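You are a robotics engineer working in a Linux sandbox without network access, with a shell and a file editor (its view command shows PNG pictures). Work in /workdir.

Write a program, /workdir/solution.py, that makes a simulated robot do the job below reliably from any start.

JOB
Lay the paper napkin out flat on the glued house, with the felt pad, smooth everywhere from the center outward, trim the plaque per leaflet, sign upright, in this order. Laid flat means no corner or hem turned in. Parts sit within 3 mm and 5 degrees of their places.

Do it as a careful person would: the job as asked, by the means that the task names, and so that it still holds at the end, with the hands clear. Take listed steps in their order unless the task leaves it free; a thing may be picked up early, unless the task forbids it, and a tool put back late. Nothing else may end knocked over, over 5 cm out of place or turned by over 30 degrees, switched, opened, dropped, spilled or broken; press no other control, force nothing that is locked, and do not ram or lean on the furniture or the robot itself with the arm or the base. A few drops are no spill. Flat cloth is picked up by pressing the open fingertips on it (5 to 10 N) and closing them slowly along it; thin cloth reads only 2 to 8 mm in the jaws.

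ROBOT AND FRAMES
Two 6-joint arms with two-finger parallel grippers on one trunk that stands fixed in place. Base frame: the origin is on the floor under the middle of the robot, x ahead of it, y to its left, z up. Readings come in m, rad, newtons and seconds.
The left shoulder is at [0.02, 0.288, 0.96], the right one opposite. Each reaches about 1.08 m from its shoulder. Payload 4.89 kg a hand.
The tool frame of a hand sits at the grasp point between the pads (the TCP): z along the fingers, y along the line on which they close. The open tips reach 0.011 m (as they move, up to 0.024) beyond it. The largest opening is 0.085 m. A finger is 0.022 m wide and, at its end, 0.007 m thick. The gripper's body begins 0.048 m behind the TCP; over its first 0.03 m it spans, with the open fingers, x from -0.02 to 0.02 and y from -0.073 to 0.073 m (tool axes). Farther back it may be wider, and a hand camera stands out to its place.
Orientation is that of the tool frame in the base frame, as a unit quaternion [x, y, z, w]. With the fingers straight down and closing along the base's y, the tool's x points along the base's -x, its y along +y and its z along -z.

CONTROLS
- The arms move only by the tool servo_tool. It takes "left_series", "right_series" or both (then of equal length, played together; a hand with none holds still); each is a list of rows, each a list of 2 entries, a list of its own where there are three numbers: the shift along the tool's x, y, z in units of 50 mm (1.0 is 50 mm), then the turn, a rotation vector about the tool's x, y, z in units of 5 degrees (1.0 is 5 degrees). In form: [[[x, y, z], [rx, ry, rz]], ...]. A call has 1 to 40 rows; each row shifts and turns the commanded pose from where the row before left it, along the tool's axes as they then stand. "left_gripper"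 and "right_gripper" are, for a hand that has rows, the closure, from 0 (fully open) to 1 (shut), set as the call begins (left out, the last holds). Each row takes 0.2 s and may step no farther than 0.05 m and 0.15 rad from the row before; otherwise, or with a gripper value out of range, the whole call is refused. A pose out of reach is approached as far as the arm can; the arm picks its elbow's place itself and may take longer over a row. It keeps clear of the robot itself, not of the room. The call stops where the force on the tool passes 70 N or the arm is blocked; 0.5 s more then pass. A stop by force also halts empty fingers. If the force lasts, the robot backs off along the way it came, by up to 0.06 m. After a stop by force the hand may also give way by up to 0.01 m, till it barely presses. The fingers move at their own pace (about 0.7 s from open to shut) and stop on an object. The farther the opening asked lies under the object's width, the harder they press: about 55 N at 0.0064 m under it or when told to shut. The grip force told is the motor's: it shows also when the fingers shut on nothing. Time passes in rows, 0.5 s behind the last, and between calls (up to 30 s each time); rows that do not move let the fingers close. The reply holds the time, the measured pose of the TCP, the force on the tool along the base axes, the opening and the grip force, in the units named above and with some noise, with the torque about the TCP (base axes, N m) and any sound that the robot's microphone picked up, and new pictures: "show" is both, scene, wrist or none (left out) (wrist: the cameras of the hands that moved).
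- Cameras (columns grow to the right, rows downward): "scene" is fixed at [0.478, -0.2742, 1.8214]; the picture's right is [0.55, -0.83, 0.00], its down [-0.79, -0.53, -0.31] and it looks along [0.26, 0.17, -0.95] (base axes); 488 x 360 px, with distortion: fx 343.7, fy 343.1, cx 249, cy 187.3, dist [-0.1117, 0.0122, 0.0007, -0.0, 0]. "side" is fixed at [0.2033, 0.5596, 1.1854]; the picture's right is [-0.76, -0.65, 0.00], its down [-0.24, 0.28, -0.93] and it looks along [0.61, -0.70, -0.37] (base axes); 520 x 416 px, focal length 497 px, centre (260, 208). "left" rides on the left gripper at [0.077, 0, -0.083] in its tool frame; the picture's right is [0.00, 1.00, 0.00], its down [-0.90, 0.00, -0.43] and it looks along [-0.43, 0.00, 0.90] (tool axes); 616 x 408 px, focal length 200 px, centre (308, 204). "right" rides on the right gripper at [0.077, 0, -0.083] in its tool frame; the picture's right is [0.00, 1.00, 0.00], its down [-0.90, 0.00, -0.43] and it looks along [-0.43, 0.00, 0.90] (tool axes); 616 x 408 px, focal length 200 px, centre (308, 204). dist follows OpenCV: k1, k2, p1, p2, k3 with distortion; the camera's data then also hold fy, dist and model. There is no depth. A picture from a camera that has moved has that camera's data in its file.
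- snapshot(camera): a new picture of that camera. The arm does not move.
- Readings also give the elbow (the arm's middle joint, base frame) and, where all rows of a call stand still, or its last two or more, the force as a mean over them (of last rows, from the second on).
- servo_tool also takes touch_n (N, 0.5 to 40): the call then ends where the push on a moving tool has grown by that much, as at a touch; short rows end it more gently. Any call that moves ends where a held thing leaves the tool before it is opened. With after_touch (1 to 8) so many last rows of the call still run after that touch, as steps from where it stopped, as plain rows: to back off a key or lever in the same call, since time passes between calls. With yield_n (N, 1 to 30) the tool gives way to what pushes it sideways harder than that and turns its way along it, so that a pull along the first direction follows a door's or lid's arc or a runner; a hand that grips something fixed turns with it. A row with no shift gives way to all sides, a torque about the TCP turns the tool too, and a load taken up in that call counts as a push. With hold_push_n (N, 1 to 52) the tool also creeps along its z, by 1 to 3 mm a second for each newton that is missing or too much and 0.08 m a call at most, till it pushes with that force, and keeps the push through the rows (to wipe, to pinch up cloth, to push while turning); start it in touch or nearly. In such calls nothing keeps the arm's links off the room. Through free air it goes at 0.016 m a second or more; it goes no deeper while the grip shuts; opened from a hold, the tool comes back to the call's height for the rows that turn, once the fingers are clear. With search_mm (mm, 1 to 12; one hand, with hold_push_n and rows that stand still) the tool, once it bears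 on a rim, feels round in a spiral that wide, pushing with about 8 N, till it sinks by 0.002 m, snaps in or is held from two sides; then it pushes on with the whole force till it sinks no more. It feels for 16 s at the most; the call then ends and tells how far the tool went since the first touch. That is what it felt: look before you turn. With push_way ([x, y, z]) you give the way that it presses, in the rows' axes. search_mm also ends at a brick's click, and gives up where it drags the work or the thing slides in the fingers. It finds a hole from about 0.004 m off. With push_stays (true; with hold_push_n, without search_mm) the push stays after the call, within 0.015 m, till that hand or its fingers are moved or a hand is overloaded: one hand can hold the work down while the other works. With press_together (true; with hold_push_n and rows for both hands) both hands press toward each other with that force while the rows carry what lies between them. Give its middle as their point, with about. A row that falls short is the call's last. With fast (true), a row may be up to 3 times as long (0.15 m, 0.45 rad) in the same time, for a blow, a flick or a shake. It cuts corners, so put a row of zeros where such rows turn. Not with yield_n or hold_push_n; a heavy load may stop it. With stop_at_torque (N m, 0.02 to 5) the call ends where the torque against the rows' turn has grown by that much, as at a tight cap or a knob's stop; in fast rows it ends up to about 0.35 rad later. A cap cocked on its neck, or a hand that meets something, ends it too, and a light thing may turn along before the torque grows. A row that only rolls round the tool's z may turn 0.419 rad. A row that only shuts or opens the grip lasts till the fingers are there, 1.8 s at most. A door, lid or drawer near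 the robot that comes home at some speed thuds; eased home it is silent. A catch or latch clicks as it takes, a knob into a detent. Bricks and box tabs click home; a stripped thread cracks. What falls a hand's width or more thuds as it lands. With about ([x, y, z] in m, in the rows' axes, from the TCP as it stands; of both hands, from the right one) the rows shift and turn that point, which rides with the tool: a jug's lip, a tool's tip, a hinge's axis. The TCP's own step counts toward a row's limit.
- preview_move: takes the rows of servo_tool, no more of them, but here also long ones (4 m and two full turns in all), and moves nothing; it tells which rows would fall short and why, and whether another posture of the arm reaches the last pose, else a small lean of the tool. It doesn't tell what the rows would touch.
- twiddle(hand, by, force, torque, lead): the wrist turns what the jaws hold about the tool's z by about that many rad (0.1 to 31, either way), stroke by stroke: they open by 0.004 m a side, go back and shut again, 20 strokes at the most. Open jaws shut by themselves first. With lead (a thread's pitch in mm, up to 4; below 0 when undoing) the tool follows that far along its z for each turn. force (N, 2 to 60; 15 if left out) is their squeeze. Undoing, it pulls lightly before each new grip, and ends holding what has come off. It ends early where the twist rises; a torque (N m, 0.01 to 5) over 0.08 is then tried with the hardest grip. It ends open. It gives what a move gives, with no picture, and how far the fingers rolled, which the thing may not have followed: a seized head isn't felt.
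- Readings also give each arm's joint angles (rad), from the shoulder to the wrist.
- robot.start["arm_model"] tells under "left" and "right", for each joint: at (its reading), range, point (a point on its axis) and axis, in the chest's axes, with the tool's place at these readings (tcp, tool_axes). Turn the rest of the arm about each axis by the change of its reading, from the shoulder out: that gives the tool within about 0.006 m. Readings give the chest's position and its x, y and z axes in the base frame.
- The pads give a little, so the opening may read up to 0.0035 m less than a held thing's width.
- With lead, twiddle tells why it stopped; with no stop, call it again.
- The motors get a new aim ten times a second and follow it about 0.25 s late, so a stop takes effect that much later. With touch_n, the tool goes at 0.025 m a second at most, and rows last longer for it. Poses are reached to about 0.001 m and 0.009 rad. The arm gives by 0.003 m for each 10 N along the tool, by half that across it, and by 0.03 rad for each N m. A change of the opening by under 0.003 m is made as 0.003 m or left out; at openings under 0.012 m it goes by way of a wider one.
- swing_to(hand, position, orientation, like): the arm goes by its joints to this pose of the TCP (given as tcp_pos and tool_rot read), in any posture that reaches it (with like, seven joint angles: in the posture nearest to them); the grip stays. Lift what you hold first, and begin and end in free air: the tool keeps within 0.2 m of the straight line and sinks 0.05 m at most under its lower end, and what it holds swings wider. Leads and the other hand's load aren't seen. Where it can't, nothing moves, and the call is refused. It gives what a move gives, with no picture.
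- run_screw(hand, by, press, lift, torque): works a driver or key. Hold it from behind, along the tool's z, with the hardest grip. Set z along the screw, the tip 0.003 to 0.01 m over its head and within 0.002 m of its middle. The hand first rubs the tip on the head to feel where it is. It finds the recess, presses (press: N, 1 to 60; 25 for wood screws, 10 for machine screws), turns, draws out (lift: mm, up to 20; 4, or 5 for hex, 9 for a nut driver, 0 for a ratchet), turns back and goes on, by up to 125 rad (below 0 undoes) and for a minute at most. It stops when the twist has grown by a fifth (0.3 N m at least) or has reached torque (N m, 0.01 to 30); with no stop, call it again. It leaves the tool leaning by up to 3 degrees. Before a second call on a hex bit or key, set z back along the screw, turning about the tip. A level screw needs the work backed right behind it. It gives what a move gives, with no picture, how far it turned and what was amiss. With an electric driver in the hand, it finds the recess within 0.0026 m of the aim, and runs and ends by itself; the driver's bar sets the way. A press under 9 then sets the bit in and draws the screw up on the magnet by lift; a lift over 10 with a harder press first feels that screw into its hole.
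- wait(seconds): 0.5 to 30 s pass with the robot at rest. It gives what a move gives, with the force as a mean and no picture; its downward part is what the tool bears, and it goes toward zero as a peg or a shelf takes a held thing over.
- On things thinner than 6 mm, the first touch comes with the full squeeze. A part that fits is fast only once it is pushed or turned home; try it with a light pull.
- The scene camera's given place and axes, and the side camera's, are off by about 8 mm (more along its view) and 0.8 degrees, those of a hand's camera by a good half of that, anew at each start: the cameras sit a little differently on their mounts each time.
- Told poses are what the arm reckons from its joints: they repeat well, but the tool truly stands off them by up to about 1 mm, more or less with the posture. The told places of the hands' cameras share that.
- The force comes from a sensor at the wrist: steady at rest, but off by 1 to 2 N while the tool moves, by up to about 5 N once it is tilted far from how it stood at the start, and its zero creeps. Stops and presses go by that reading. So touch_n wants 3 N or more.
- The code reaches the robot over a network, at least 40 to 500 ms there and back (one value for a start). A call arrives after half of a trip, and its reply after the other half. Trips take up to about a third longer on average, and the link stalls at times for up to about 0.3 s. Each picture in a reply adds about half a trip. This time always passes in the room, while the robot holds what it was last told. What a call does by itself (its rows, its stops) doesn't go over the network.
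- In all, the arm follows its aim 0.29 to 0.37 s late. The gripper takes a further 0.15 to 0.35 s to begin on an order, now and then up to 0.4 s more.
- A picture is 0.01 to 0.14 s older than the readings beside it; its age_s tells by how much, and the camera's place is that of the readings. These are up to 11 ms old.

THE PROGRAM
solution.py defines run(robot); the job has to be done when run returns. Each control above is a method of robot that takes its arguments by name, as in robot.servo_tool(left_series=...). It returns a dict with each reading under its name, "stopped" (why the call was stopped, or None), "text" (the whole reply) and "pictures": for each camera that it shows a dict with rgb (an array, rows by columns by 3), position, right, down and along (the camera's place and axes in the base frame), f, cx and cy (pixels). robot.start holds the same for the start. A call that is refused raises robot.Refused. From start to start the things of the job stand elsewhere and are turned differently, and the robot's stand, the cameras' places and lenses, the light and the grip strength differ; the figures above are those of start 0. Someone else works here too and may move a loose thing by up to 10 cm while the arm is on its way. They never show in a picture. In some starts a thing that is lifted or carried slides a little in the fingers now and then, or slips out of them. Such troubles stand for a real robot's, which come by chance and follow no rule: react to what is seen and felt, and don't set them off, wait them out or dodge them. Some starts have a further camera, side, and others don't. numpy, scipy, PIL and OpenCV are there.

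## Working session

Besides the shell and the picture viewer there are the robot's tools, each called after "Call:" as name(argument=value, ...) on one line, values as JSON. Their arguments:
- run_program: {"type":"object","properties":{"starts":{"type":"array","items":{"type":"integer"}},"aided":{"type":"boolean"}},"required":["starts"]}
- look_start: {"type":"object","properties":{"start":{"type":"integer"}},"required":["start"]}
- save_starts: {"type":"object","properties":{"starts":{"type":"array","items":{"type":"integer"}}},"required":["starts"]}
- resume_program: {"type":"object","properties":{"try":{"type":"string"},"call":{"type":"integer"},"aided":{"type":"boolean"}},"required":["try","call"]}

Start 0 reads:
clock: 0.0
left_tcp_pos: [0.5456, 0.1327, 1.0717]
left_tool_rot: [-0.001, 1.0, -0.001, 0.001]
left_ft_force: [0.0, 0.0, 0.0]
left_wrist_torque: [0.0, 0.0, 0.0]
left_width: 0.0851
left_finger_force: 0.0
left_joint angles: [0.293, 0.145, 0.0, 1.597, 1.744, 1.571, 0.295]
left_elbow: [0.1171, 0.396, 1.381]
right_tcp_pos: [0.5386, -0.3914, 1.0105]
right_tool_rot: [0.0, 1.0, 0.0, 0.0]
right_ft_force: [0.0, 0.0, 0.0]
right_wrist_torque: [0.0, 0.0, 0.0]
right_width: 0.0851
right_finger_force: 0.0
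right_joint angles: [-0.223, -0.021, 0.0, 1.936, 1.915, 1.571, -0.223]
right_elbow: [0.053, -0.4111, 1.385]
chest position: [-0.0, 0.0, 0.9601]
chest axes: [[1.0, 0.0, 0.0], [0.0, 1.0, 0.0], [0.0, 0.0, 1.0]]
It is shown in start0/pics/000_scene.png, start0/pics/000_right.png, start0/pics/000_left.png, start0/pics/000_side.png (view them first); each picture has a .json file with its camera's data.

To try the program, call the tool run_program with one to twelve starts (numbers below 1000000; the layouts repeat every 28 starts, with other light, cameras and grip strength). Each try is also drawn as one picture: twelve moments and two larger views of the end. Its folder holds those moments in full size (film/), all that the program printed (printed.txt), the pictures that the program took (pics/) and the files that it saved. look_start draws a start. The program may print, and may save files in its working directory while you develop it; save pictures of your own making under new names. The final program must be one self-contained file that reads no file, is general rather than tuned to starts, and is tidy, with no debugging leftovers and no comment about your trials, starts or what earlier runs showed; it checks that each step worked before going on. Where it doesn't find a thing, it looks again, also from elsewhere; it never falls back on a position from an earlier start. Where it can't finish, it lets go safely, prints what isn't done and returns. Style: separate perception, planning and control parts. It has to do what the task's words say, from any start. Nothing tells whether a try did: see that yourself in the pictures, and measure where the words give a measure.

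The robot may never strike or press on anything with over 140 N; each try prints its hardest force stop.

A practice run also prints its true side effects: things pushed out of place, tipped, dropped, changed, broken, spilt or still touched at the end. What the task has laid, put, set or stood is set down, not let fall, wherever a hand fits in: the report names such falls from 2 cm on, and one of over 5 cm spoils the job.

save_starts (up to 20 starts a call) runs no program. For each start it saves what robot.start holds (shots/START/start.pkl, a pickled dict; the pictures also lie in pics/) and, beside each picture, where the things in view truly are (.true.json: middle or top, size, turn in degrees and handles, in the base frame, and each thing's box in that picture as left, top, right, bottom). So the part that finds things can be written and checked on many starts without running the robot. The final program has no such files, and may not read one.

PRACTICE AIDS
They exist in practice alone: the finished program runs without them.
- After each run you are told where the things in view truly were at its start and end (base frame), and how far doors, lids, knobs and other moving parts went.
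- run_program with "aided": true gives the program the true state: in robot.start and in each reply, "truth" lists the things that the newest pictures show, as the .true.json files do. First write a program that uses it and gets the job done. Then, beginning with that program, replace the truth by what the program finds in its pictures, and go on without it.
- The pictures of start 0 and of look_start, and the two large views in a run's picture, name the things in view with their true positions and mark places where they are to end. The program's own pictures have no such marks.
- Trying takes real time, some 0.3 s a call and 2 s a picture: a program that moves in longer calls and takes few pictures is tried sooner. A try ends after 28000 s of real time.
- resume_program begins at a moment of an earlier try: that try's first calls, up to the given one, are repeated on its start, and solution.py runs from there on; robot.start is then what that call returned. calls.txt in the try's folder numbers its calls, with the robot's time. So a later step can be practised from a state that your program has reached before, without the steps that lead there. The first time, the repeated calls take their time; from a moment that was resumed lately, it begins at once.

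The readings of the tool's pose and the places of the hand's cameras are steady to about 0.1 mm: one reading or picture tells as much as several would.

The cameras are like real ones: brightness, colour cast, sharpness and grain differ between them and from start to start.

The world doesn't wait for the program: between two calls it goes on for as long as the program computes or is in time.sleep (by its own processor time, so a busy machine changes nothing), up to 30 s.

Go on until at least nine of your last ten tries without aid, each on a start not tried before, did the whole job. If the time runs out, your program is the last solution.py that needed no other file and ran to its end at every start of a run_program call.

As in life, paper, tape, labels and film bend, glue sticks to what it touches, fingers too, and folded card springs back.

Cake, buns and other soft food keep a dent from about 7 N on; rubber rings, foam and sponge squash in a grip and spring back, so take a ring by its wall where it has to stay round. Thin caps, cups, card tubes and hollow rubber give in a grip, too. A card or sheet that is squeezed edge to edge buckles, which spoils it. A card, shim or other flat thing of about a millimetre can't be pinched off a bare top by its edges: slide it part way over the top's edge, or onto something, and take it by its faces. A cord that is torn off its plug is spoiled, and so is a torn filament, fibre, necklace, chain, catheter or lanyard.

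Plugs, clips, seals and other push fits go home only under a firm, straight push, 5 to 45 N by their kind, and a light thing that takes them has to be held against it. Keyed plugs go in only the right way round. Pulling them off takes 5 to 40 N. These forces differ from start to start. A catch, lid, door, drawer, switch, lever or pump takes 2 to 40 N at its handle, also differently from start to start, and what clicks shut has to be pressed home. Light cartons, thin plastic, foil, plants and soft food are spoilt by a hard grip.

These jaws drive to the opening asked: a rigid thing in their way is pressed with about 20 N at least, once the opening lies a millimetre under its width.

```bash
cd /workdir; ls -laR . | head -100; nproc; free -g; python3 -V
```

```text
.:
total 16
drwxr-xr-x  4 agent agent 4096 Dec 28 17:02 .
drwxr-xr-x 22 root  root  4096 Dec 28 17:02 ..
drwxr-xr-x  2 agent agent 4096 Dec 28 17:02 pics
drwxr-xr-x  3 agent agent 4096 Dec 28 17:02 start0

./pics:
total 8
drwxr-xr-x 2 agent agent 4096 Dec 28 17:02 .
drwxr-xr-x 4 agent agent 4096 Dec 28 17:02 ..

./start0:
total 12
drwxr-xr-x 3 agent agent 4096 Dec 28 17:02 .
drwxr-xr-x 4 agent agent 4096 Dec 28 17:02 ..
drwxr-xr-x 2 agent agent 4096 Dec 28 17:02 pics

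./start0/pics:
total 1416
drwxr-xr-x 2 agent agent   4096 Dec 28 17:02 .
drwxr-xr-x 3 agent agent   4096 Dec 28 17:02 ..
-rw-r--r-- 1 agent agent    191 Jan  1  1970 000_left.json
-rw-r--r-- 1 agent agent 339564 Jan  1  1970 000_left.png
-rw-r--r-- 1 agent agent    197 Jan  1  1970 000_right.json
-rw-r--r-- 1 agent agent 389578 Jan  1  1970 000_right.png
-rw-r--r-- 1 agent agent    272 Jan  1  1970 000_scene.json
-rw-r--r-- 1 agent agent 317932 Jan  1  1970 000_scene.png
-rw-r--r-- 1 agent agent    197 Jan  1  1970 000_side.json
-rw-r--r-- 1 agent agent 369764 Jan  1  1970 000_side.png
2
               total        used        free      shared  buff/cache   available
Mem:               3           0           3           0           0           3
Swap:              0           0           0
Python 3.13.15
```

View /workdir/start0/pics/000_scene.png

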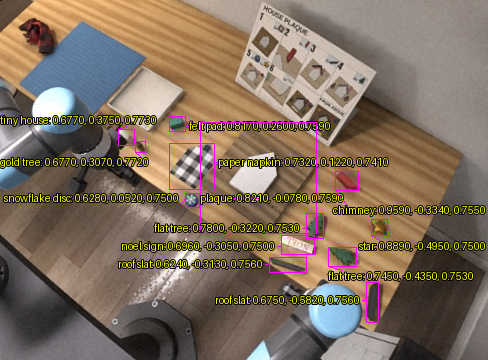

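View /workdir/start0/pics/000_right.png

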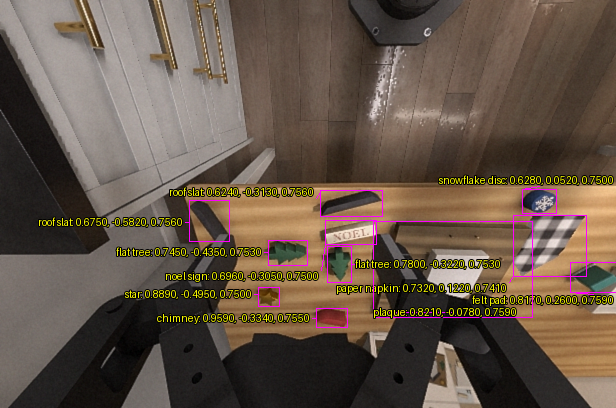

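View /workdir/start0/pics/000_left.png

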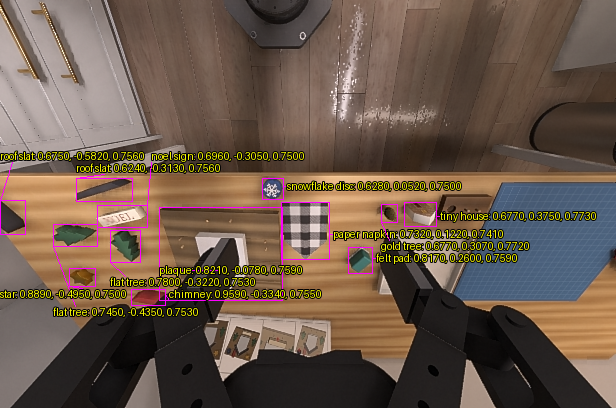

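View /workdir/start0/pics/000_side.png

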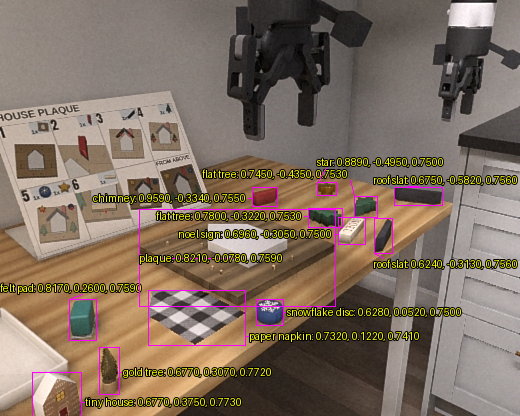

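Call:
save_starts(starts=[0,1,2,3,4,5,6,7,8,9,10,11,12,13,14,15,16,17,18,19])

```text
shots/0: start.pkl, pics/000_scene.true.json, pics/000_right.true.json, pics/000_left.true.json, pics/000_side.true.json
shots/1: start.pkl, pics/000_scene.true.json, pics/000_right.true.json, pics/000_left.true.json, pics/000_side.true.json
shots/2: start.pkl, pics/000_scene.true.json, pics/000_right.true.json, pics/000_left.true.json, pics/000_side.true.json
shots/3: start.pkl, pics/000_scene.true.json, pics/000_right.true.json, pics/000_left.true.json, pics/000_side.true.json
shots/4: start.pkl, pics/000_scene.true.json, pics/000_right.true.json, pics/000_left.true.json, pics/000_side.true.json
shots/5: start.pkl, pics/000_scene.true.json, pics/000_right.true.json, pics/000_left.true.json, pics/000_side.true.json
shots/6: start.pkl, pics/000_scene.true.json, pics/000_right.true.json, pics/000_left.true.json, pics/000_side.true.json
shots/7: start.pkl, pics/000_scene.true.json, pics/000_right.true.json, pics/000_left.true.json, pics/000_side.true.json
shots/8: start.pkl, pics/000_scene.true.json, pics/000_right.true.json, pics/000_left.true.json, pics/000_side.true.json
shots/9: start.pkl, pics/000_scene.true.json, pics/000_right.true.json, pics/000_left.true.json, pics/000_side.true.json
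shots/10: start.pkl, pics/000_scene.true.json, pics/000_right.true.json, pics/000_left.true.json, pics/000_side.true.json
shots/11: start.pkl, pics/000_scene.true.json, pics/000_right.true.json, pics/000_left.true.json, pics/000_side.true.json
shots/12: start.pkl, pics/000_scene.true.json, pics/000_right.true.json, pics/000_left.true.json, pics/000_side.true.json
shots/13: start.pkl, pics/000_scene.true.json, pics/000_right.true.json, pics/000_left.true.json, pics/000_side.true.json
shots/14: start.pkl, pics/000_scene.true.json, pics/000_right.true.json, pics/000_left.true.json, pics/000_side.true.json
shots/15: start.pkl, pics/000_scene.true.json, pics/000_right.true.json, pics/000_left.true.json, pics/000_side.true.json
shots/16: start.pkl, pics/000_scene.true.json, pics/000_right.true.json, pics/000_left.true.json, pics/000_side.true.json
shots/17: start.pkl, pics/000_scene.true.json, pics/000_right.true.json, pics/000_left.true.json, pics/000_side.true.json
shots/18: start.pkl, pics/000_scene.true.json, pics/000_right.true.json, pics/000_left.true.json, pics/000_side.true.json
shots/19: start.pkl, pics/000_scene.true.json, pics/000_right.true.json, pics/000_left.true.json, pics/000_side.true.json
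```

Call:
look_start(start=1)

```text
clock: 0.0
left_tcp_pos: [0.5345, 0.1692, 1.0472]
left_tool_rot: [0.0, 1.0, 0.0, 0.0]
left_ft_force: [0.0, 0.0, 0.0]
left_wrist_torque: [0.0, 0.0, 0.0]
left_width: 0.0851
left_finger_force: 0.1
left_joint angles: [0.234, 0.091, 0.0, 1.721, 1.813, 1.571, 0.234]
left_elbow: [0.096, 0.4042, 1.3831]
right_tcp_pos: [0.6507, -0.3131, 1.0518]
right_tool_rot: [0.001, 1.0, -0.001, 0.0]
right_ft_force: [0.0, 0.0, 0.0]
right_wrist_torque: [0.0, 0.0, 0.0]
right_width: 0.0851
right_finger_force: 0.1
right_joint angles: [-0.045, 0.241, 0.0, 1.532, 1.773, 1.573, -0.044]
right_elbow: [0.1609, -0.4178, 1.3729]
chest position: [-0.0001, -0.0001, 0.96]
chest axes: [[1.0, -0.0004, 0.0], [0.0004, 1.0, 0.0], [0.0, 0.0, 1.0]]
pictures: runs/002_start1/pics/000_scene.png, runs/002_start1/pics/000_right.png, runs/002_start1/pics/000_left.png, runs/002_start1/pics/000_side.png
```

```bash
cd /workdir; cat start0/pics/*.json; pip list 2>/dev/null
```

```text
{"position": [0.4678, 0.1333, 1.1541], "right": [0.0003, 1.0, 0.0], "down": [0.903, -0.0004, 0.4296], "along": [0.4296, -0.0001, -0.903], "f": 200.3, "cx": 308.0, "cy": 204.0, "age_s": 0.035}{"position": [0.4622, -0.3903, 1.0936], "right": [0.0016, 1.0, 0.0007], "down": [0.9036, -0.0017, 0.4282], "along": [0.4282, -0.0001, -0.9036], "f": 200.3, "cx": 308.0, "cy": 204.0, "age_s": 0.028}{"position": [0.478, -0.2742, 1.8214], "right": [0.5538, -0.8327, 0.0], "down": [-0.7909, -0.526, -0.3126], "along": [0.2603, 0.1731, -0.9499], "f": 343.7, "cx": 249.0, "cy": 187.3, "fy": 343.1, "dist": [-0.1117, 0.0122, 0.0007, -0.0, 0], "model": "radial", "age_s": 0.06}{"position": [0.2033, 0.5596, 1.1854], "right": [-0.7568, -0.6537, 0.0], "down": [-0.241, 0.279, -0.9296], "along": [0.6076, -0.7034, -0.3687], "f": 497.3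, "cx": 260.0, "cy": 208.0, "age_s": 0.072}
```

Call:
save_starts(starts=[20,21,22,23,24,25,26,27,28,29,30,31,32,33,34,35,36,37,38,39])

```text
shots/20: start.pkl, pics/000_scene.true.json, pics/000_right.true.json, pics/000_left.true.json, pics/000_side.true.json
shots/21: start.pkl, pics/000_scene.true.json, pics/000_right.true.json, pics/000_left.true.json, pics/000_side.true.json
shots/22: start.pkl, pics/000_scene.true.json, pics/000_right.true.json, pics/000_left.true.json, pics/000_side.true.json
shots/23: start.pkl, pics/000_scene.true.json, pics/000_right.true.json, pics/000_left.true.json, pics/000_side.true.json
shots/24: start.pkl, pics/000_scene.true.json, pics/000_right.true.json, pics/000_left.true.json, pics/000_side.true.json
shots/25: start.pkl, pics/000_scene.true.json, pics/000_right.true.json, pics/000_left.true.json, pics/000_side.true.json
shots/26: start.pkl, pics/000_scene.true.json, pics/000_right.true.json, pics/000_left.true.json, pics/000_side.true.json
shots/27: start.pkl, pics/000_scene.true.json, pics/000_right.true.json, pics/000_left.true.json, pics/000_side.true.json
shots/28: start.pkl, pics/000_scene.true.json, pics/000_right.true.json, pics/000_left.true.json, pics/000_side.true.json
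shots/29: start.pkl, pics/000_scene.true.json, pics/000_right.true.json, pics/000_left.true.json, pics/000_side.true.json
shots/30: start.pkl, pics/000_scene.true.json, pics/000_right.true.json, pics/000_left.true.json, pics/000_side.true.json
shots/31: start.pkl, pics/000_scene.true.json, pics/000_right.true.json, pics/000_left.true.json, pics/000_side.true.json
shots/32: start.pkl, pics/000_scene.true.json, pics/000_right.true.json, pics/000_left.true.json, pics/000_side.true.json
shots/33: start.pkl, pics/000_scene.true.json, pics/000_right.true.json, pics/000_left.true.json, pics/000_side.true.json
shots/34: start.pkl, pics/000_scene.true.json, pics/000_right.true.json, pics/000_left.true.json, pics/000_side.true.json
shots/35: start.pkl, pics/000_scene.true.json, pics/000_right.true.json, pics/000_left.true.json, pics/000_side.true.json
shots/36: start.pkl, pics/000_scene.true.json, pics/000_right.true.json, pics/000_left.true.json, pics/000_side.true.json
shots/37: start.pkl, pics/000_scene.true.json, pics/000_right.true.json, pics/000_left.true.json, pics/000_side.true.json
shots/38: start.pkl, pics/000_scene.true.json, pics/000_right.true.json, pics/000_left.true.json, pics/000_side.true.json
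shots/39: start.pkl, pics/000_scene.true.json, pics/000_right.true.json, pics/000_left.true.json, pics/000_side.true.json
```

```bash
cd /workdir; ls shots/0/pics; cat shots/0/pics/000_scene.true.json; python3 -c "
import pickle
s=pickle.load(open('shots/0/start.pkl','rb'))
for k,v in s.items():
    if k=='pictures':
        for c,p in v.items(): print(c,{a:(b if a!='rgb' else b.shape) for a,b in p.items()})
    else: print(k,v)
import numpy,scipy,cv2,PIL
print(numpy.__version__,scipy.__version__,cv2.__version__,PIL.__version__)
"
```

```text
000_left.json
000_left.png
000_left.true.json
000_right.json
000_right.png
000_right.true.json
000_scene.json
000_scene.png
000_scene.true.json
000_side.json
000_side.png
000_side.true.json
{"time_s": 0.0, "things": [{"name": "paper napkin", "centre": [0.732, 0.122, 0.741], "corners": [[0.664, 0.068, 0.74], [0.832, 0.122, 0.74], [0.832, 0.122, 0.74], [0.664, 0.176, 0.74]], "top_z": 0.743, "own_corners": [[0.664, 0.176, 0.74], [0.664, 0.068, 0.74], [0.772, 0.068, 0.74], [0.772, 0.176, 0.741]], "lies_open": 1.0, "box": [169, 143, 214, 189]}, {"name": "glued house", "top": [0.809, -0.078, 0.778], "size": [0.108, 0.145], "yaw": -92.0}, {"name": "felt pad", "centre": [0.817, 0.26, 0.759], "size": [0.05, 0.03, 0.039], "yaw": 142.0, "tilt": 0, "foot_top_z": [0.74, 0.779], "box": [169, 116, 185, 131]}, {"name": "plaque", "centre": [0.821, -0.078, 0.759], "size": [0.27, 0.28, 0.038], "yaw": -92.0, "tilt": 0, "foot_top_z": [0.74, 0.778], "box": [200, 122, 316, 233]}, {"name": "roof slat", "centre": [0.624, -0.313, 0.756], "size": [0.115, 0.014, 0.032], "yaw": -74.0, "tilt": 0, "foot_top_z": [0.74, 0.772], "box": [269, 257, 306, 272]}, {"name": "roof slat", "centre": [0.675, -0.582, 0.756], "size": [0.115, 0.014, 0.032], "yaw": -158.0, "tilt":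 0, "foot_top_z": [0.74, 0.772], "box": [366, 282, 378, 322]}, {"name": "chimney", "centre": [0.959, -0.334, 0.755], "size": [0.022, 0.077, 0.03], "yaw": -16.0, "tilt": 0, "foot_top_z": [0.74, 0.77], "box": [335, 171, 358, 190]}, {"name": "flat tree", "centre": [0.78, -0.322, 0.753], "size": [0.05, 0.082, 0.026], "yaw": -85.0, "tilt": 0, "foot_top_z": [0.74, 0.766], "box": [306, 213, 323, 238]}, {"name": "flat tree", "centre": [0.745, -0.435, 0.753], "size": [0.05, 0.082, 0.026], "yaw": 5.0, "tilt": 0, "foot_top_z": [0.74, 0.766], "box": [328, 247, 356, 266]}, {"name": "star", "centre": [0.889, -0.495, 0.75], "size": [0.049, 0.047, 0.02], "yaw": -143.0, "tilt": 0, "foot_top_z": [0.74, 0.76], "box": [371, 219, 387, 235]}, {"name": "snowflake disc", "centre": [0.628, 0.052, 0.75], "size": [0.042, 0.042, 0.02], "yaw": 174.0, "tilt": 0, "foot_top_z": [0.74, 0.76], "box": [185, 193, 199, 207]}, {"name": "noel sign", "centre": [0.696, -0.305, 0.75], "size": [0.1, 0.026, 0.02], "yaw": 103.0, "tilt": 0, "foot_top_z": [0.74, 0.76], "box": [281, 235, 314, 254]}, {"name": "gold tree", "centre": [0.677, 0.307, 0.772], "size": [0.025, 0.025, 0.065], "yaw": -180.0, "tilt": 0, "foot_top_z": [0.74, 0.805], "box": [135, 141, 145, 152]}, {"name": "tiny house", "centre": [0.677, 0.375, 0.773], "size": [0.044, 0.02, 0.066], "yaw": -84.0, "tilt": 0, "foot_top_z": [0.74, 0.806], "box": [118, 129, 134, 145]}]}stopped None
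text clock: 0.0
left_tcp_pos: [0.5456, 0.1327, 1.0717]
left_tool_rot: [-0.001, 1.0, -0.001, 0.001]
left_ft_force: [0.0, 0.0, 0.0]
left_wrist_torque: [0.0, 0.0, 0.0]
left_width: 0.0851
left_finger_force: 0.0
left_joint angles: [0.293, 0.145, 0.0, 1.597, 1.744, 1.571, 0.295]
left_elbow: [0.1171, 0.396, 1.381]
right_tcp_pos: [0.5386, -0.3914, 1.0105]
right_tool_rot: [0.0, 1.0, 0.0, 0.0]
right_ft_force: [0.0, 0.0, 0.0]
right_wrist_torque: [0.0, 0.0, 0.0]
right_width: 0.0851
right_finger_force: 0.0
right_joint angles: [-0.223, -0.021, 0.0, 1.936, 1.915, 1.571, -0.223]
right_elbow: [0.053, -0.4111, 1.385]
chest position: [-0.0, 0.0, 0.9601]
chest axes: [[1.0, 0.0, 0.0], [0.0, 1.0, 0.0], [0.0, 0.0, 1.0]]
clock 0.0
left_tcp_pos [0.5456, 0.1327, 1.0717]
left_tool_rot [-0.001, 1.0, -0.001, 0.001]
left_ft_force [0.0, 0.0, 0.0]
left_wrist_torque [0.0, 0.0, 0.0]
left_width 0.0851
left_finger_force 0.0
left_joint angles [0.293, 0.145, 0.0, 1.597, 1.744, 1.571, 0.295]
left_elbow [0.1171, 0.396, 1.381]
right_tcp_pos [0.5386, -0.3914, 1.0105]
right_tool_rot [0.0, 1.0, 0.0, 0.0]
right_ft_force [0.0, 0.0, 0.0]
right_wrist_torque [0.0, 0.0, 0.0]
right_width 0.0851
right_finger_force 0.0
right_joint angles [-0.223, -0.021, 0.0, 1.936, 1.915, 1.571, -0.223]
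right_elbow [0.053, -0.4111, 1.385]
chest position [-0.0, 0.0, 0.9601]
chest axes [[1.0, 0.0, 0.0], [0.0, 1.0, 0.0], [0.0, 0.0, 1.0]]
scene {'position': array([ 0.478 , -0.2742,  1.8214]), 'right': array([ 0.5538, -0.8327,  0.    ]), 'down': array([-0.7909, -0.526 , -0.3126]), 'along': array([ 0.2603,  0.1731, -0.9499]), 'f': 343.7, 'cx': 249.0, 'cy': 187.3, 'fy': 343.1, 'dist': array([-0.1117,  0.0122,  0.0007, -0.    ,  0.    ]), 'model': 'radial', 'age_s': 0.06, 'rgb': (360, 488, 3)}
right {'position': array([ 0.4622, -0.3903,  1.0936]), 'right': array([1.6e-03, 1.0e+00, 7.0e-04]), 'down': array([ 0.9036, -0.0017,  0.4282]), 'along': array([ 4.282e-01, -1.000e-04, -9.036e-01]), 'f': 200.3, 'cx': 308.0, 'cy': 204.0, 'age_s': 0.028, 'rgb': (408, 616, 3)}
left {'position': array([0.4678, 0.1333, 1.1541]), 'right': array([3.e-04, 1.e+00, 0.e+00]), 'down': array([ 9.030e-01, -4.000e-04,  4.296e-01]), 'along': array([ 4.296e-01, -1.000e-04, -9.030e-01]), 'f': 200.3, 'cx': 308.0, 'cy': 204.0, 'age_s': 0.035, 'rgb': (408, 616, 3)}
side {'position': array([0.2033, 0.5596, 1.1854]), 'right': array([-0.7568, -0.6537,  0.    ]), 'down': array([-0.241 ,  0.279 , -0.9296]), 'along': array([ 0.6076, -0.7034, -0.3687]), 'f': 497.3, 'cx': 260.0, 'cy': 208.0, 'age_s': 0.072, 'rgb': (416, 520, 3)}
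arm_model {'left': {'at': [0.29409, 0.14504, 0.0, 1.5975, 1.74393, 1.5701, 0.29496], 'range': [[-2.96706, 2.96706], [-1.65806, 1.95477], [0.0, 0.0], [0.03491, 2.86234], [-1.15192, 4.76475], [-2.96706, 2.96706], [-3.05433, 3.05433]], 'point': [[0.06, 0.42, 0.0], [0.02, 0.2879, 0.0], [0.02, 0.2879, 0.0], [0.1167, 0.3955, 0.4205], [0.4864, 0.2836, 0.3536], [0.4496, 0.162, 0.3536], [0.5454, 0.1329, 0.2537]], 'axis': [[0.0, 0.0, -1.0], [0.2898, 0.9571, 0.0], [0.0, 0.0, 0.0], [0.2898, 0.9571, 0.0], [-0.2898, -0.9571, 0.0], [0.9571, -0.2898, 0.0015], [-0.0013, 0.001, 1.0]], 'slides': [False, False, False, False, False, False, False], 'tcp': [0.5456, 0.1328, 0.1117], 'tool_axes': [[-1.0, -0.001, -0.0013], [-0.001, 1.0, -0.001], [0.0013, -0.001, -1.0]]}, 'right': {'at': [-0.2234, -0.02042, 0.0, 1.93522, 1.9148, 1.57132, -0.22305], 'range': [[-2.96706, 2.96706], [-1.65806, 1.95477], [0.0, 0.0], [0.03491, 2.86234], [-1.15192, 4.76475], [-2.96706, 2.96706], [-3.05433, 3.05433]], 'point': [[0.06, -0.42, 0.0], [0.0906, -0.2854, 0.0], [0.0906, -0.2854, 0.0], [0.0531, -0.4113, 0.4249], [0.413, -0.493, 0.2926], [0.4411, -0.3692, 0.2926], [0.5386, -0.3913, 0.1926]], 'axis': [[0.0, 0.0, 1.0], [0.2215, 0.9752, 0.0], [0.0, 0.0, 0.0], [0.2215, 0.9752, 0.0], [-0.2215, -0.9752, 0.0], [-0.9752, 0.2215, 0.0002], [-0.0003, -0.0004, -1.0]], 'slides': [False, False, False, False, False, False, False], 'tcp': [0.5385, -0.3914, 0.0506], 'tool_axes': [[-1.0, 0.0003, 0.0003], [0.0003, 1.0, -0.0004], [-0.0003, -0.0004, -1.0]]}}
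2.3.5 1.16.1 4.12.0 12.3.0
```

```bash
cd /workdir; mkdir -p v tools; cat > tools/up.py <<'E'
import sys,cv2
# up.py src dst scale [x0 y0 x1 y1]
im=cv2.imread(sys.argv[1]); s=float(sys.argv[3])
if len(sys.argv)>4:
    x0,y0,x1,y1=map(int,sys.argv[4:8]); im=im[y0:y1,x0:x1]
cv2.imwrite(sys.argv[2],cv2.resize(im,None,fx=s,fy=s,interpolation=cv2.INTER_CUBIC))
E
python3 tools/up.py shots/0/pics/000_scene.png v/a.png 3
python3 tools/up.py shots/0/pics/000_side.png v/b.png 3
python3 tools/up.py shots/0/pics/000_left.png v/c.png 2.5
```

```text
(no output)
```

View /workdir/v/a.png

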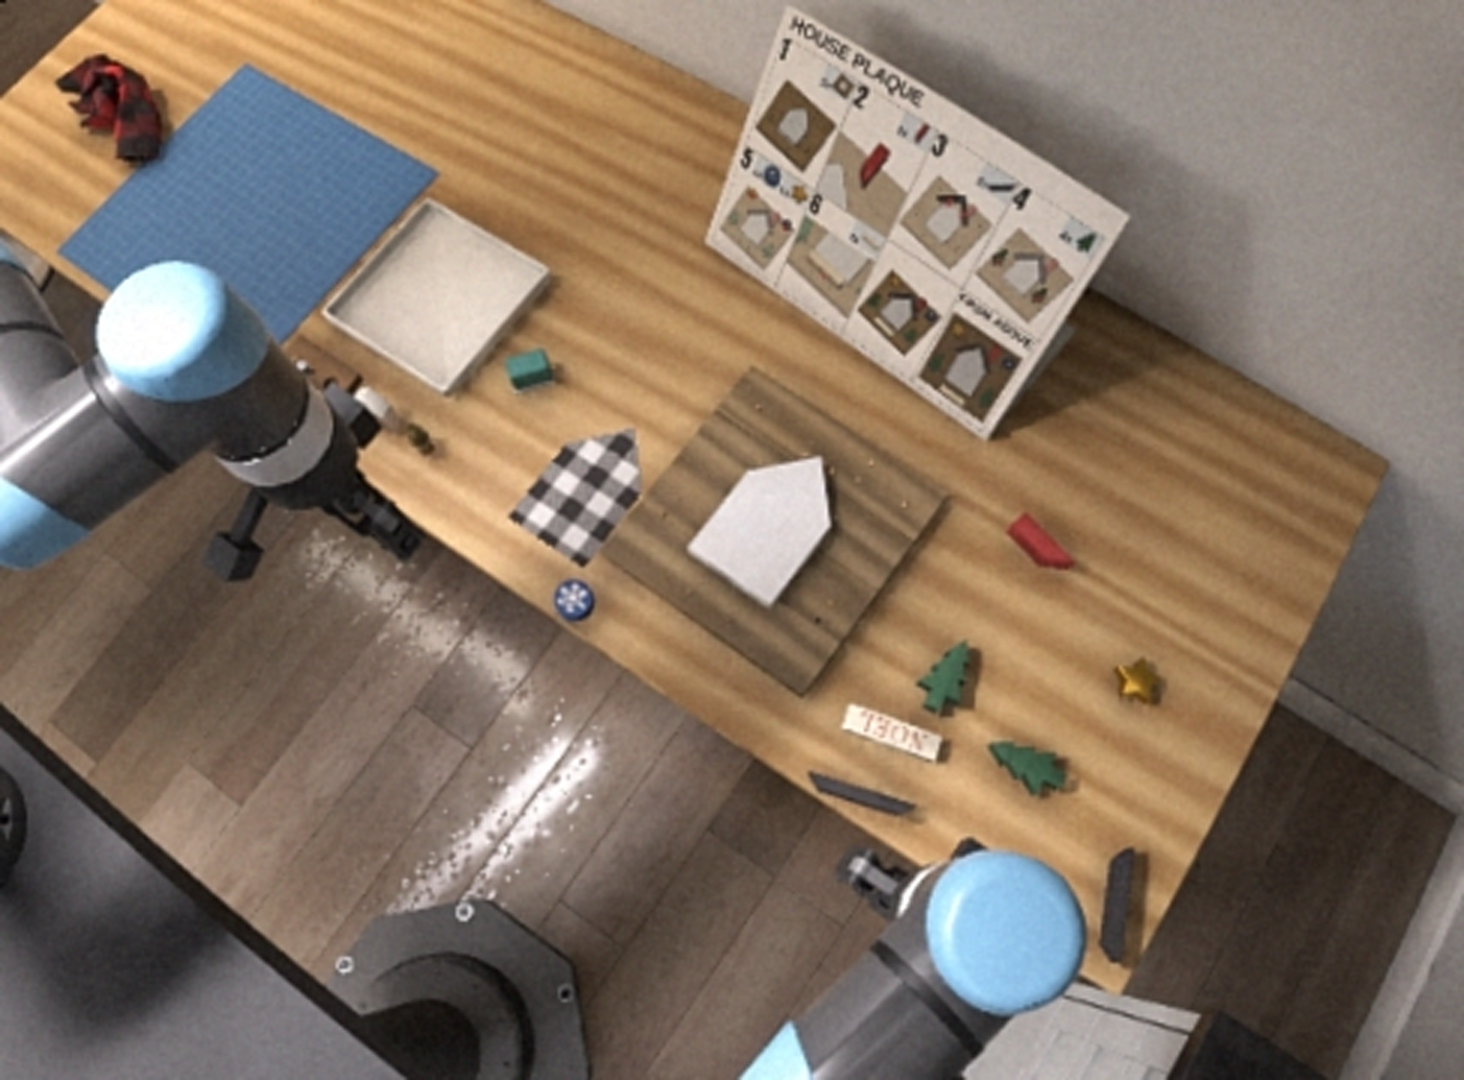

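View /workdir/v/b.png

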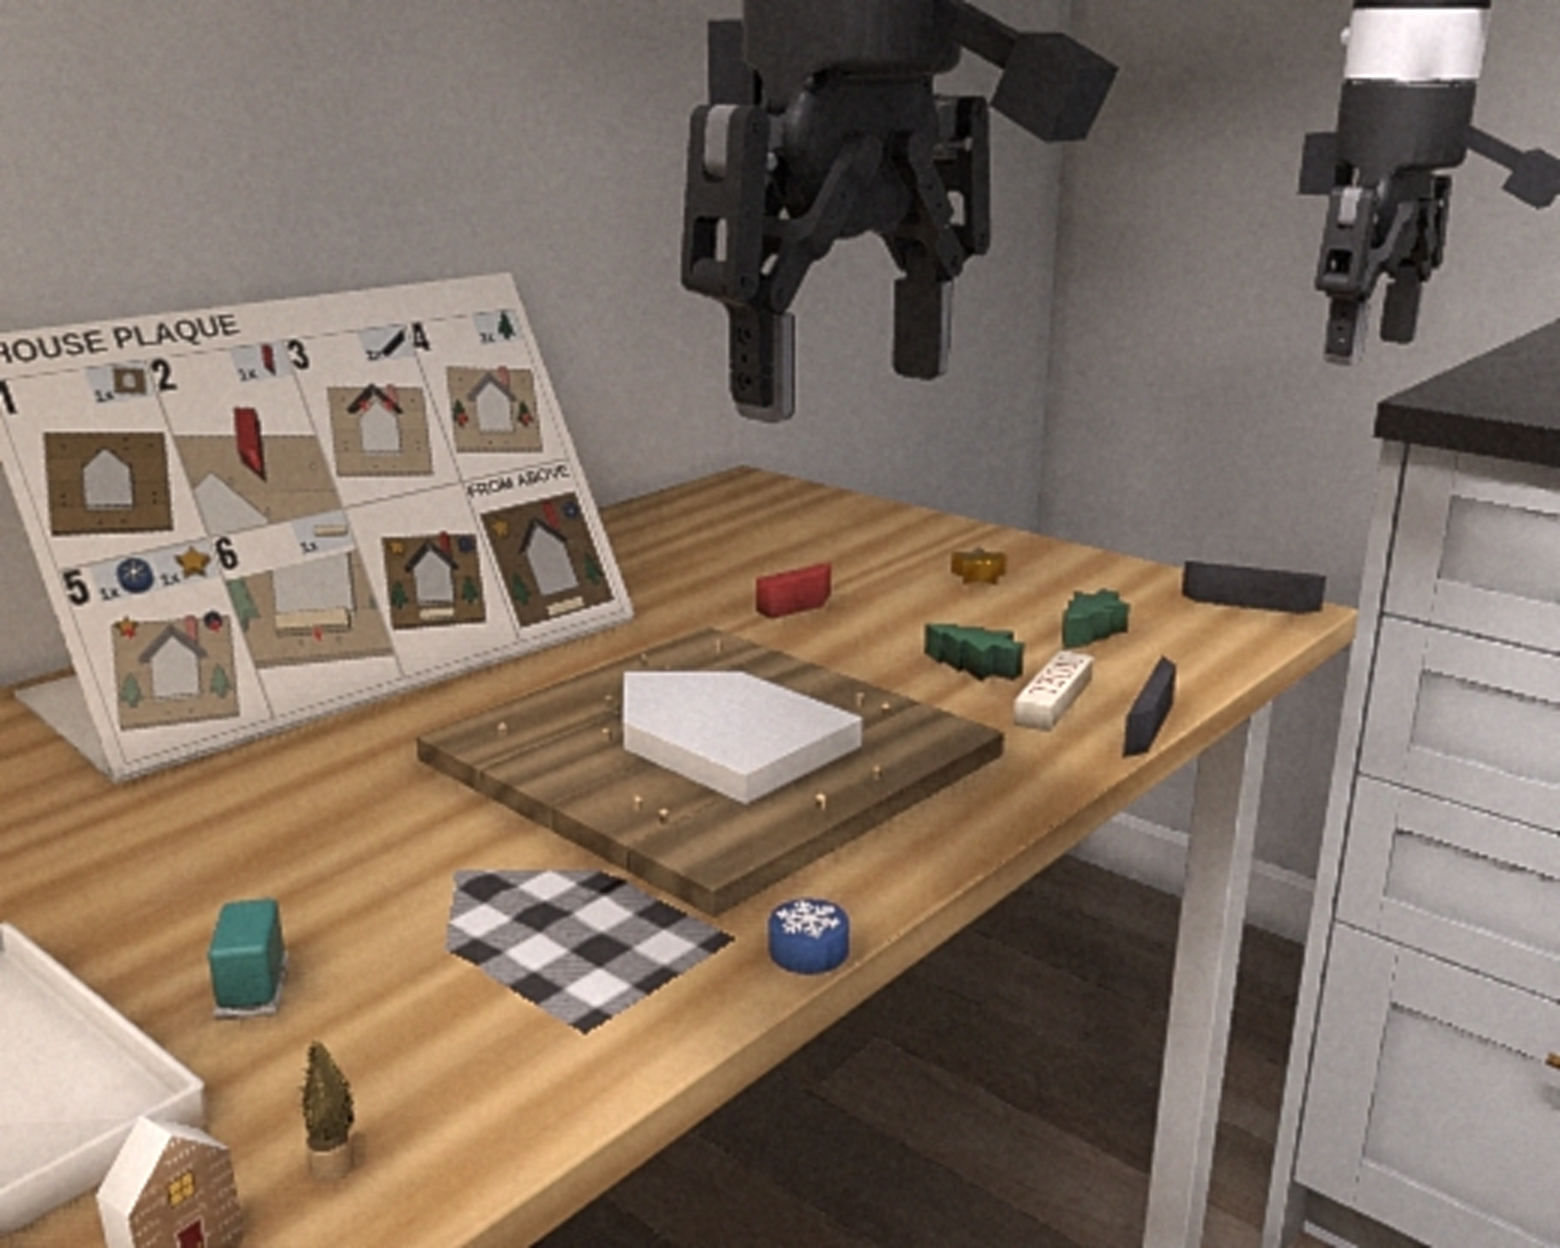

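```bash
cd /workdir; cat > tools/mont.py <<'E'
import sys,cv2,numpy as np
# mont.py out cols scale files...
out=sys.argv[1]; cols=int(sys.argv[2]); s=float(sys.argv[3]); fs=sys.argv[4:]
ims=[]
for f in fs:
    im=cv2.imread(f)
    if im is None: continue
    im=cv2.resize(im,None,fx=s,fy=s,interpolation=cv2.INTER_AREA if s<1 else cv2.INTER_CUBIC)
    cv2.putText(im,f[-34:],(4,14),0,0.45,(0,255,255),1)
    ims.append(im)
H=max(i.shape[0] for i in ims); W=max(i.shape[1] for i in ims)
rows=(len(ims)+cols-1)//cols
M=np.zeros((rows*H,cols*W,3),np.uint8)
for k,i in enumerate(ims): M[k//cols*H:k//cols*H+i.shape[0],k%cols*W:k%cols*W+i.shape[1]]=i
cv2.imwrite(out,M)
E
python3 tools/mont.py v/a.png 4 1 $(for i in $(seq 0 15); do echo shots/$i/pics/000_scene.png; done)
python3 tools/mont.py v/b.png 4 1 $(for i in $(seq 16 31); do echo shots/$i/pics/000_scene.png; done)
python3 - <<'E'
import json,glob
for i in range(40):
    T={}
    for c in ['scene','left','right','side']:
        try: t=json.load(open(f'shots/{i}/pics/000_{c}.true.json'))['things']
        except: continue
        for x in t: T[(x['name'],tuple(x.get('centre',x.get('top'))))]=x
    print(i,' | '.join(f"{k[0]} {k[1][0]:.2f},{k[1][1]:.2f}" for k in T if k[0] in('plaque','paper napkin','felt pad')), [ (x['size'],x['yaw'],x['foot_top_z']) for k,x in T.items() if k[0]=='plaque'], [x['size'] for k,x in T.items() if k[0]=='glued house'],len(T))
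E
```

```text
0 paper napkin 0.73,0.12 | felt pad 0.82,0.26 | plaque 0.82,-0.08 [([0.27, 0.28, 0.038], -92.0, [0.74, 0.778])] [[0.108, 0.145]] 14
1 paper napkin 0.73,0.22 | felt pad 0.86,0.27 | plaque 0.81,-0.00 [([0.27, 0.28, 0.038], -95.0, [0.74, 0.778])] [[0.108, 0.145]] 14
2 paper napkin 0.73,0.22 | felt pad 0.90,0.28 | plaque 0.86,0.02 [([0.27, 0.28, 0.038], 2.0, [0.74, 0.778])] [[0.108, 0.145]] 13
3 paper napkin 0.73,0.22 | felt pad 0.90,0.37 | plaque 0.78,0.01 [([0.27, 0.28, 0.038], -89.0, [0.74, 0.778])] [[0.108, 0.145]] 13
4 paper napkin 0.73,0.22 | felt pad 0.80,0.33 | plaque 0.81,-0.00 [([0.27, 0.28, 0.038], -91.0, [0.74, 0.778])] [[0.108, 0.145]] 12
5 paper napkin 0.73,0.22 | felt pad 0.85,0.35 | plaque 0.77,0.01 [([0.27, 0.28, 0.038], -92.0, [0.74, 0.778])] [[0.108, 0.145]] 14
6 paper napkin 0.73,0.22 | felt pad 0.87,0.22 | plaque 0.79,0.02 [([0.27, 0.28, 0.038], -91.0, [0.74, 0.778])] [[0.108, 0.145]] 13
7 paper napkin 0.78,0.12 | felt pad 0.82,0.24 | plaque 0.83,-0.11 [([0.27, 0.28, 0.038], 2.0, [0.74, 0.778])] [[0.108, 0.145]] 14
8 paper napkin 0.73,0.22 | felt pad 0.79,0.36 | plaque 0.79,0.00 [([0.27, 0.28, 0.038], -90.0, [0.74, 0.778])] [[0.108, 0.145]] 14
9 paper napkin 0.73,0.22 | felt pad 0.76,0.32 | plaque 0.85,-0.00 [([0.27, 0.28, 0.038], 176.0, [0.74, 0.778])] [[0.108, 0.145]] 14
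10 paper napkin 0.73,0.22 | felt pad 0.86,0.24 | plaque 0.83,-0.01 [([0.27, 0.28, 0.038], 86.0, [0.74, 0.778])] [[0.108, 0.145]] 13
11 paper napkin 0.73,0.17 | felt pad 0.90,0.29 | plaque 0.79,-0.04 [([0.27, 0.28, 0.038], -89.0, [0.74, 0.778])] [[0.108, 0.145]] 14
12 paper napkin 0.73,0.22 | felt pad 0.86,0.34 | plaque 0.80,0.01 [([0.27, 0.28, 0.038], -94.0, [0.74, 0.778])] [[0.108, 0.145]] 14
13 paper napkin 0.73,0.22 | felt pad 0.67,0.34 | plaque 0.78,0.01 [([0.27, 0.28, 0.038], -86.0, [0.74, 0.778])] [[0.108, 0.145]] 14
14 paper napkin 0.78,0.17 | felt pad 0.89,0.32 | plaque 0.84,-0.03 [([0.27, 0.28, 0.038], -88.0, [0.74, 0.778])] [[0.108, 0.145]] 16
15 paper napkin 0.78,0.17 | felt pad 0.95,0.25 | plaque 0.86,-0.04 [([0.27, 0.28, 0.038], -90.0, [0.74, 0.778])] [[0.108, 0.145]] 14
16 paper napkin 0.73,0.22 | felt pad 0.78,0.35 | plaque 0.79,0.02 [([0.27, 0.28, 0.038], -90.0, [0.74, 0.778])] [[0.108, 0.145]] 13
17 paper napkin 0.73,0.17 | felt pad 0.83,0.25 | plaque 0.77,-0.03 [([0.27, 0.28, 0.038], -86.0, [0.74, 0.778])] [[0.108, 0.145]] 14
18 paper napkin 0.73,0.22 | felt pad 0.90,0.24 | plaque 0.79,0.00 [([0.27, 0.28, 0.038], -92.0, [0.74, 0.778])] [[0.108, 0.145]] 12
19 paper napkin 0.73,0.22 | felt pad 0.91,0.24 | plaque 0.82,0.00 [([0.27, 0.28, 0.038], -89.0, [0.74, 0.778])] [[0.108, 0.145]] 13
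20 paper napkin 0.73,0.22 | felt pad 0.90,0.33 | plaque 0.82,0.01 [([0.27, 0.28, 0.038], -90.0, [0.74, 0.778])] [[0.108, 0.145]] 13
21 paper napkin 0.73,0.22 | felt pad 0.74,0.33 | plaque 0.80,0.01 [([0.27, 0.28, 0.038], 85.0, [0.74, 0.778])] [[0.108, 0.145]] 14
22 paper napkin 0.73,0.22 | felt pad 0.63,0.21 | plaque 0.78,0.01 [([0.27, 0.28, 0.038], -90.0, [0.74, 0.778])] [[0.108, 0.145]] 14
23 paper napkin 0.73,0.22 | felt pad 0.89,0.23 | plaque 0.80,-0.00 [([0.27, 0.28, 0.038], -85.0, [0.74, 0.778])] [[0.108, 0.145]] 14
24 paper napkin 0.73,0.17 | felt pad 0.86,0.28 | plaque 0.79,-0.04 [([0.27, 0.28, 0.038], -85.0, [0.74, 0.778])] [[0.108, 0.145]] 14
25 paper napkin 0.73,0.17 | felt pad 0.72,0.28 | plaque 0.85,-0.04 [([0.27, 0.28, 0.038], -90.0, [0.74, 0.778])] [[0.108, 0.145]] 13
26 paper napkin 0.73,0.22 | felt pad 0.93,0.18 | plaque 0.82,-0.01 [([0.27, 0.28, 0.038], -88.0, [0.74, 0.778])] [[0.108, 0.145]] 13
27 paper napkin 0.73,0.22 | felt pad 0.89,0.34 | plaque 0.80,-0.00 [([0.27, 0.28, 0.038], -95.0, [0.74, 0.778])] [[0.108, 0.145]] 14
28 paper napkin 0.73,0.12 | felt pad 0.82,0.26 | plaque 0.82,-0.08 [([0.27, 0.28, 0.038], -92.0, [0.74, 0.778])] [[0.108, 0.145]] 14
29 paper napkin 0.73,0.22 | felt pad 0.86,0.27 | plaque 0.81,-0.00 [([0.27, 0.28, 0.038], -95.0, [0.74, 0.778])] [[0.108, 0.145]] 14
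30 paper napkin 0.73,0.22 | felt pad 0.90,0.28 | plaque 0.86,0.02 [([0.27, 0.28, 0.038], 2.0, [0.74, 0.778])] [[0.108, 0.145]] 14
31 paper napkin 0.73,0.22 | felt pad 0.90,0.37 | plaque 0.78,0.01 [([0.27, 0.28, 0.038], -89.0, [0.74, 0.778])] [[0.108, 0.145]] 13
32 paper napkin 0.73,0.22 | felt pad 0.80,0.33 | plaque 0.81,-0.00 [([0.27, 0.28, 0.038], -91.0, [0.74, 0.778])] [[0.108, 0.145]] 14
33 paper napkin 0.73,0.22 | felt pad 0.85,0.35 | plaque 0.77,0.01 [([0.27, 0.28, 0.038], -92.0, [0.74, 0.778])] [[0.108, 0.145]] 13
34 paper napkin 0.73,0.22 | felt pad 0.87,0.22 | plaque 0.79,0.02 [([0.27, 0.28, 0.038], -91.0, [0.74, 0.778])] [[0.108, 0.145]] 14
35 paper napkin 0.78,0.12 | felt pad 0.82,0.24 | plaque 0.83,-0.11 [([0.27, 0.28, 0.038], 2.0, [0.74, 0.778])] [[0.108, 0.145]] 14
36 paper napkin 0.73,0.22 | felt pad 0.79,0.36 | plaque 0.79,0.00 [([0.27, 0.28, 0.038], -90.0, [0.74, 0.778])] [[0.108, 0.145]] 13
37 paper napkin 0.73,0.22 | felt pad 0.76,0.32 | plaque 0.85,-0.00 [([0.27, 0.28, 0.038], 176.0, [0.74, 0.778])] [[0.108, 0.145]] 15
38 paper napkin 0.73,0.22 | felt pad 0.86,0.24 | plaque 0.83,-0.01 [([0.27, 0.28, 0.038], 86.0, [0.74, 0.778])] [[0.108, 0.145]] 14
39 paper napkin 0.73,0.17 | felt pad 0.90,0.29 | plaque 0.79,-0.04 [([0.27, 0.28, 0.038], -89.0, [0.74, 0.778])] [[0.108, 0.145]] 14
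```

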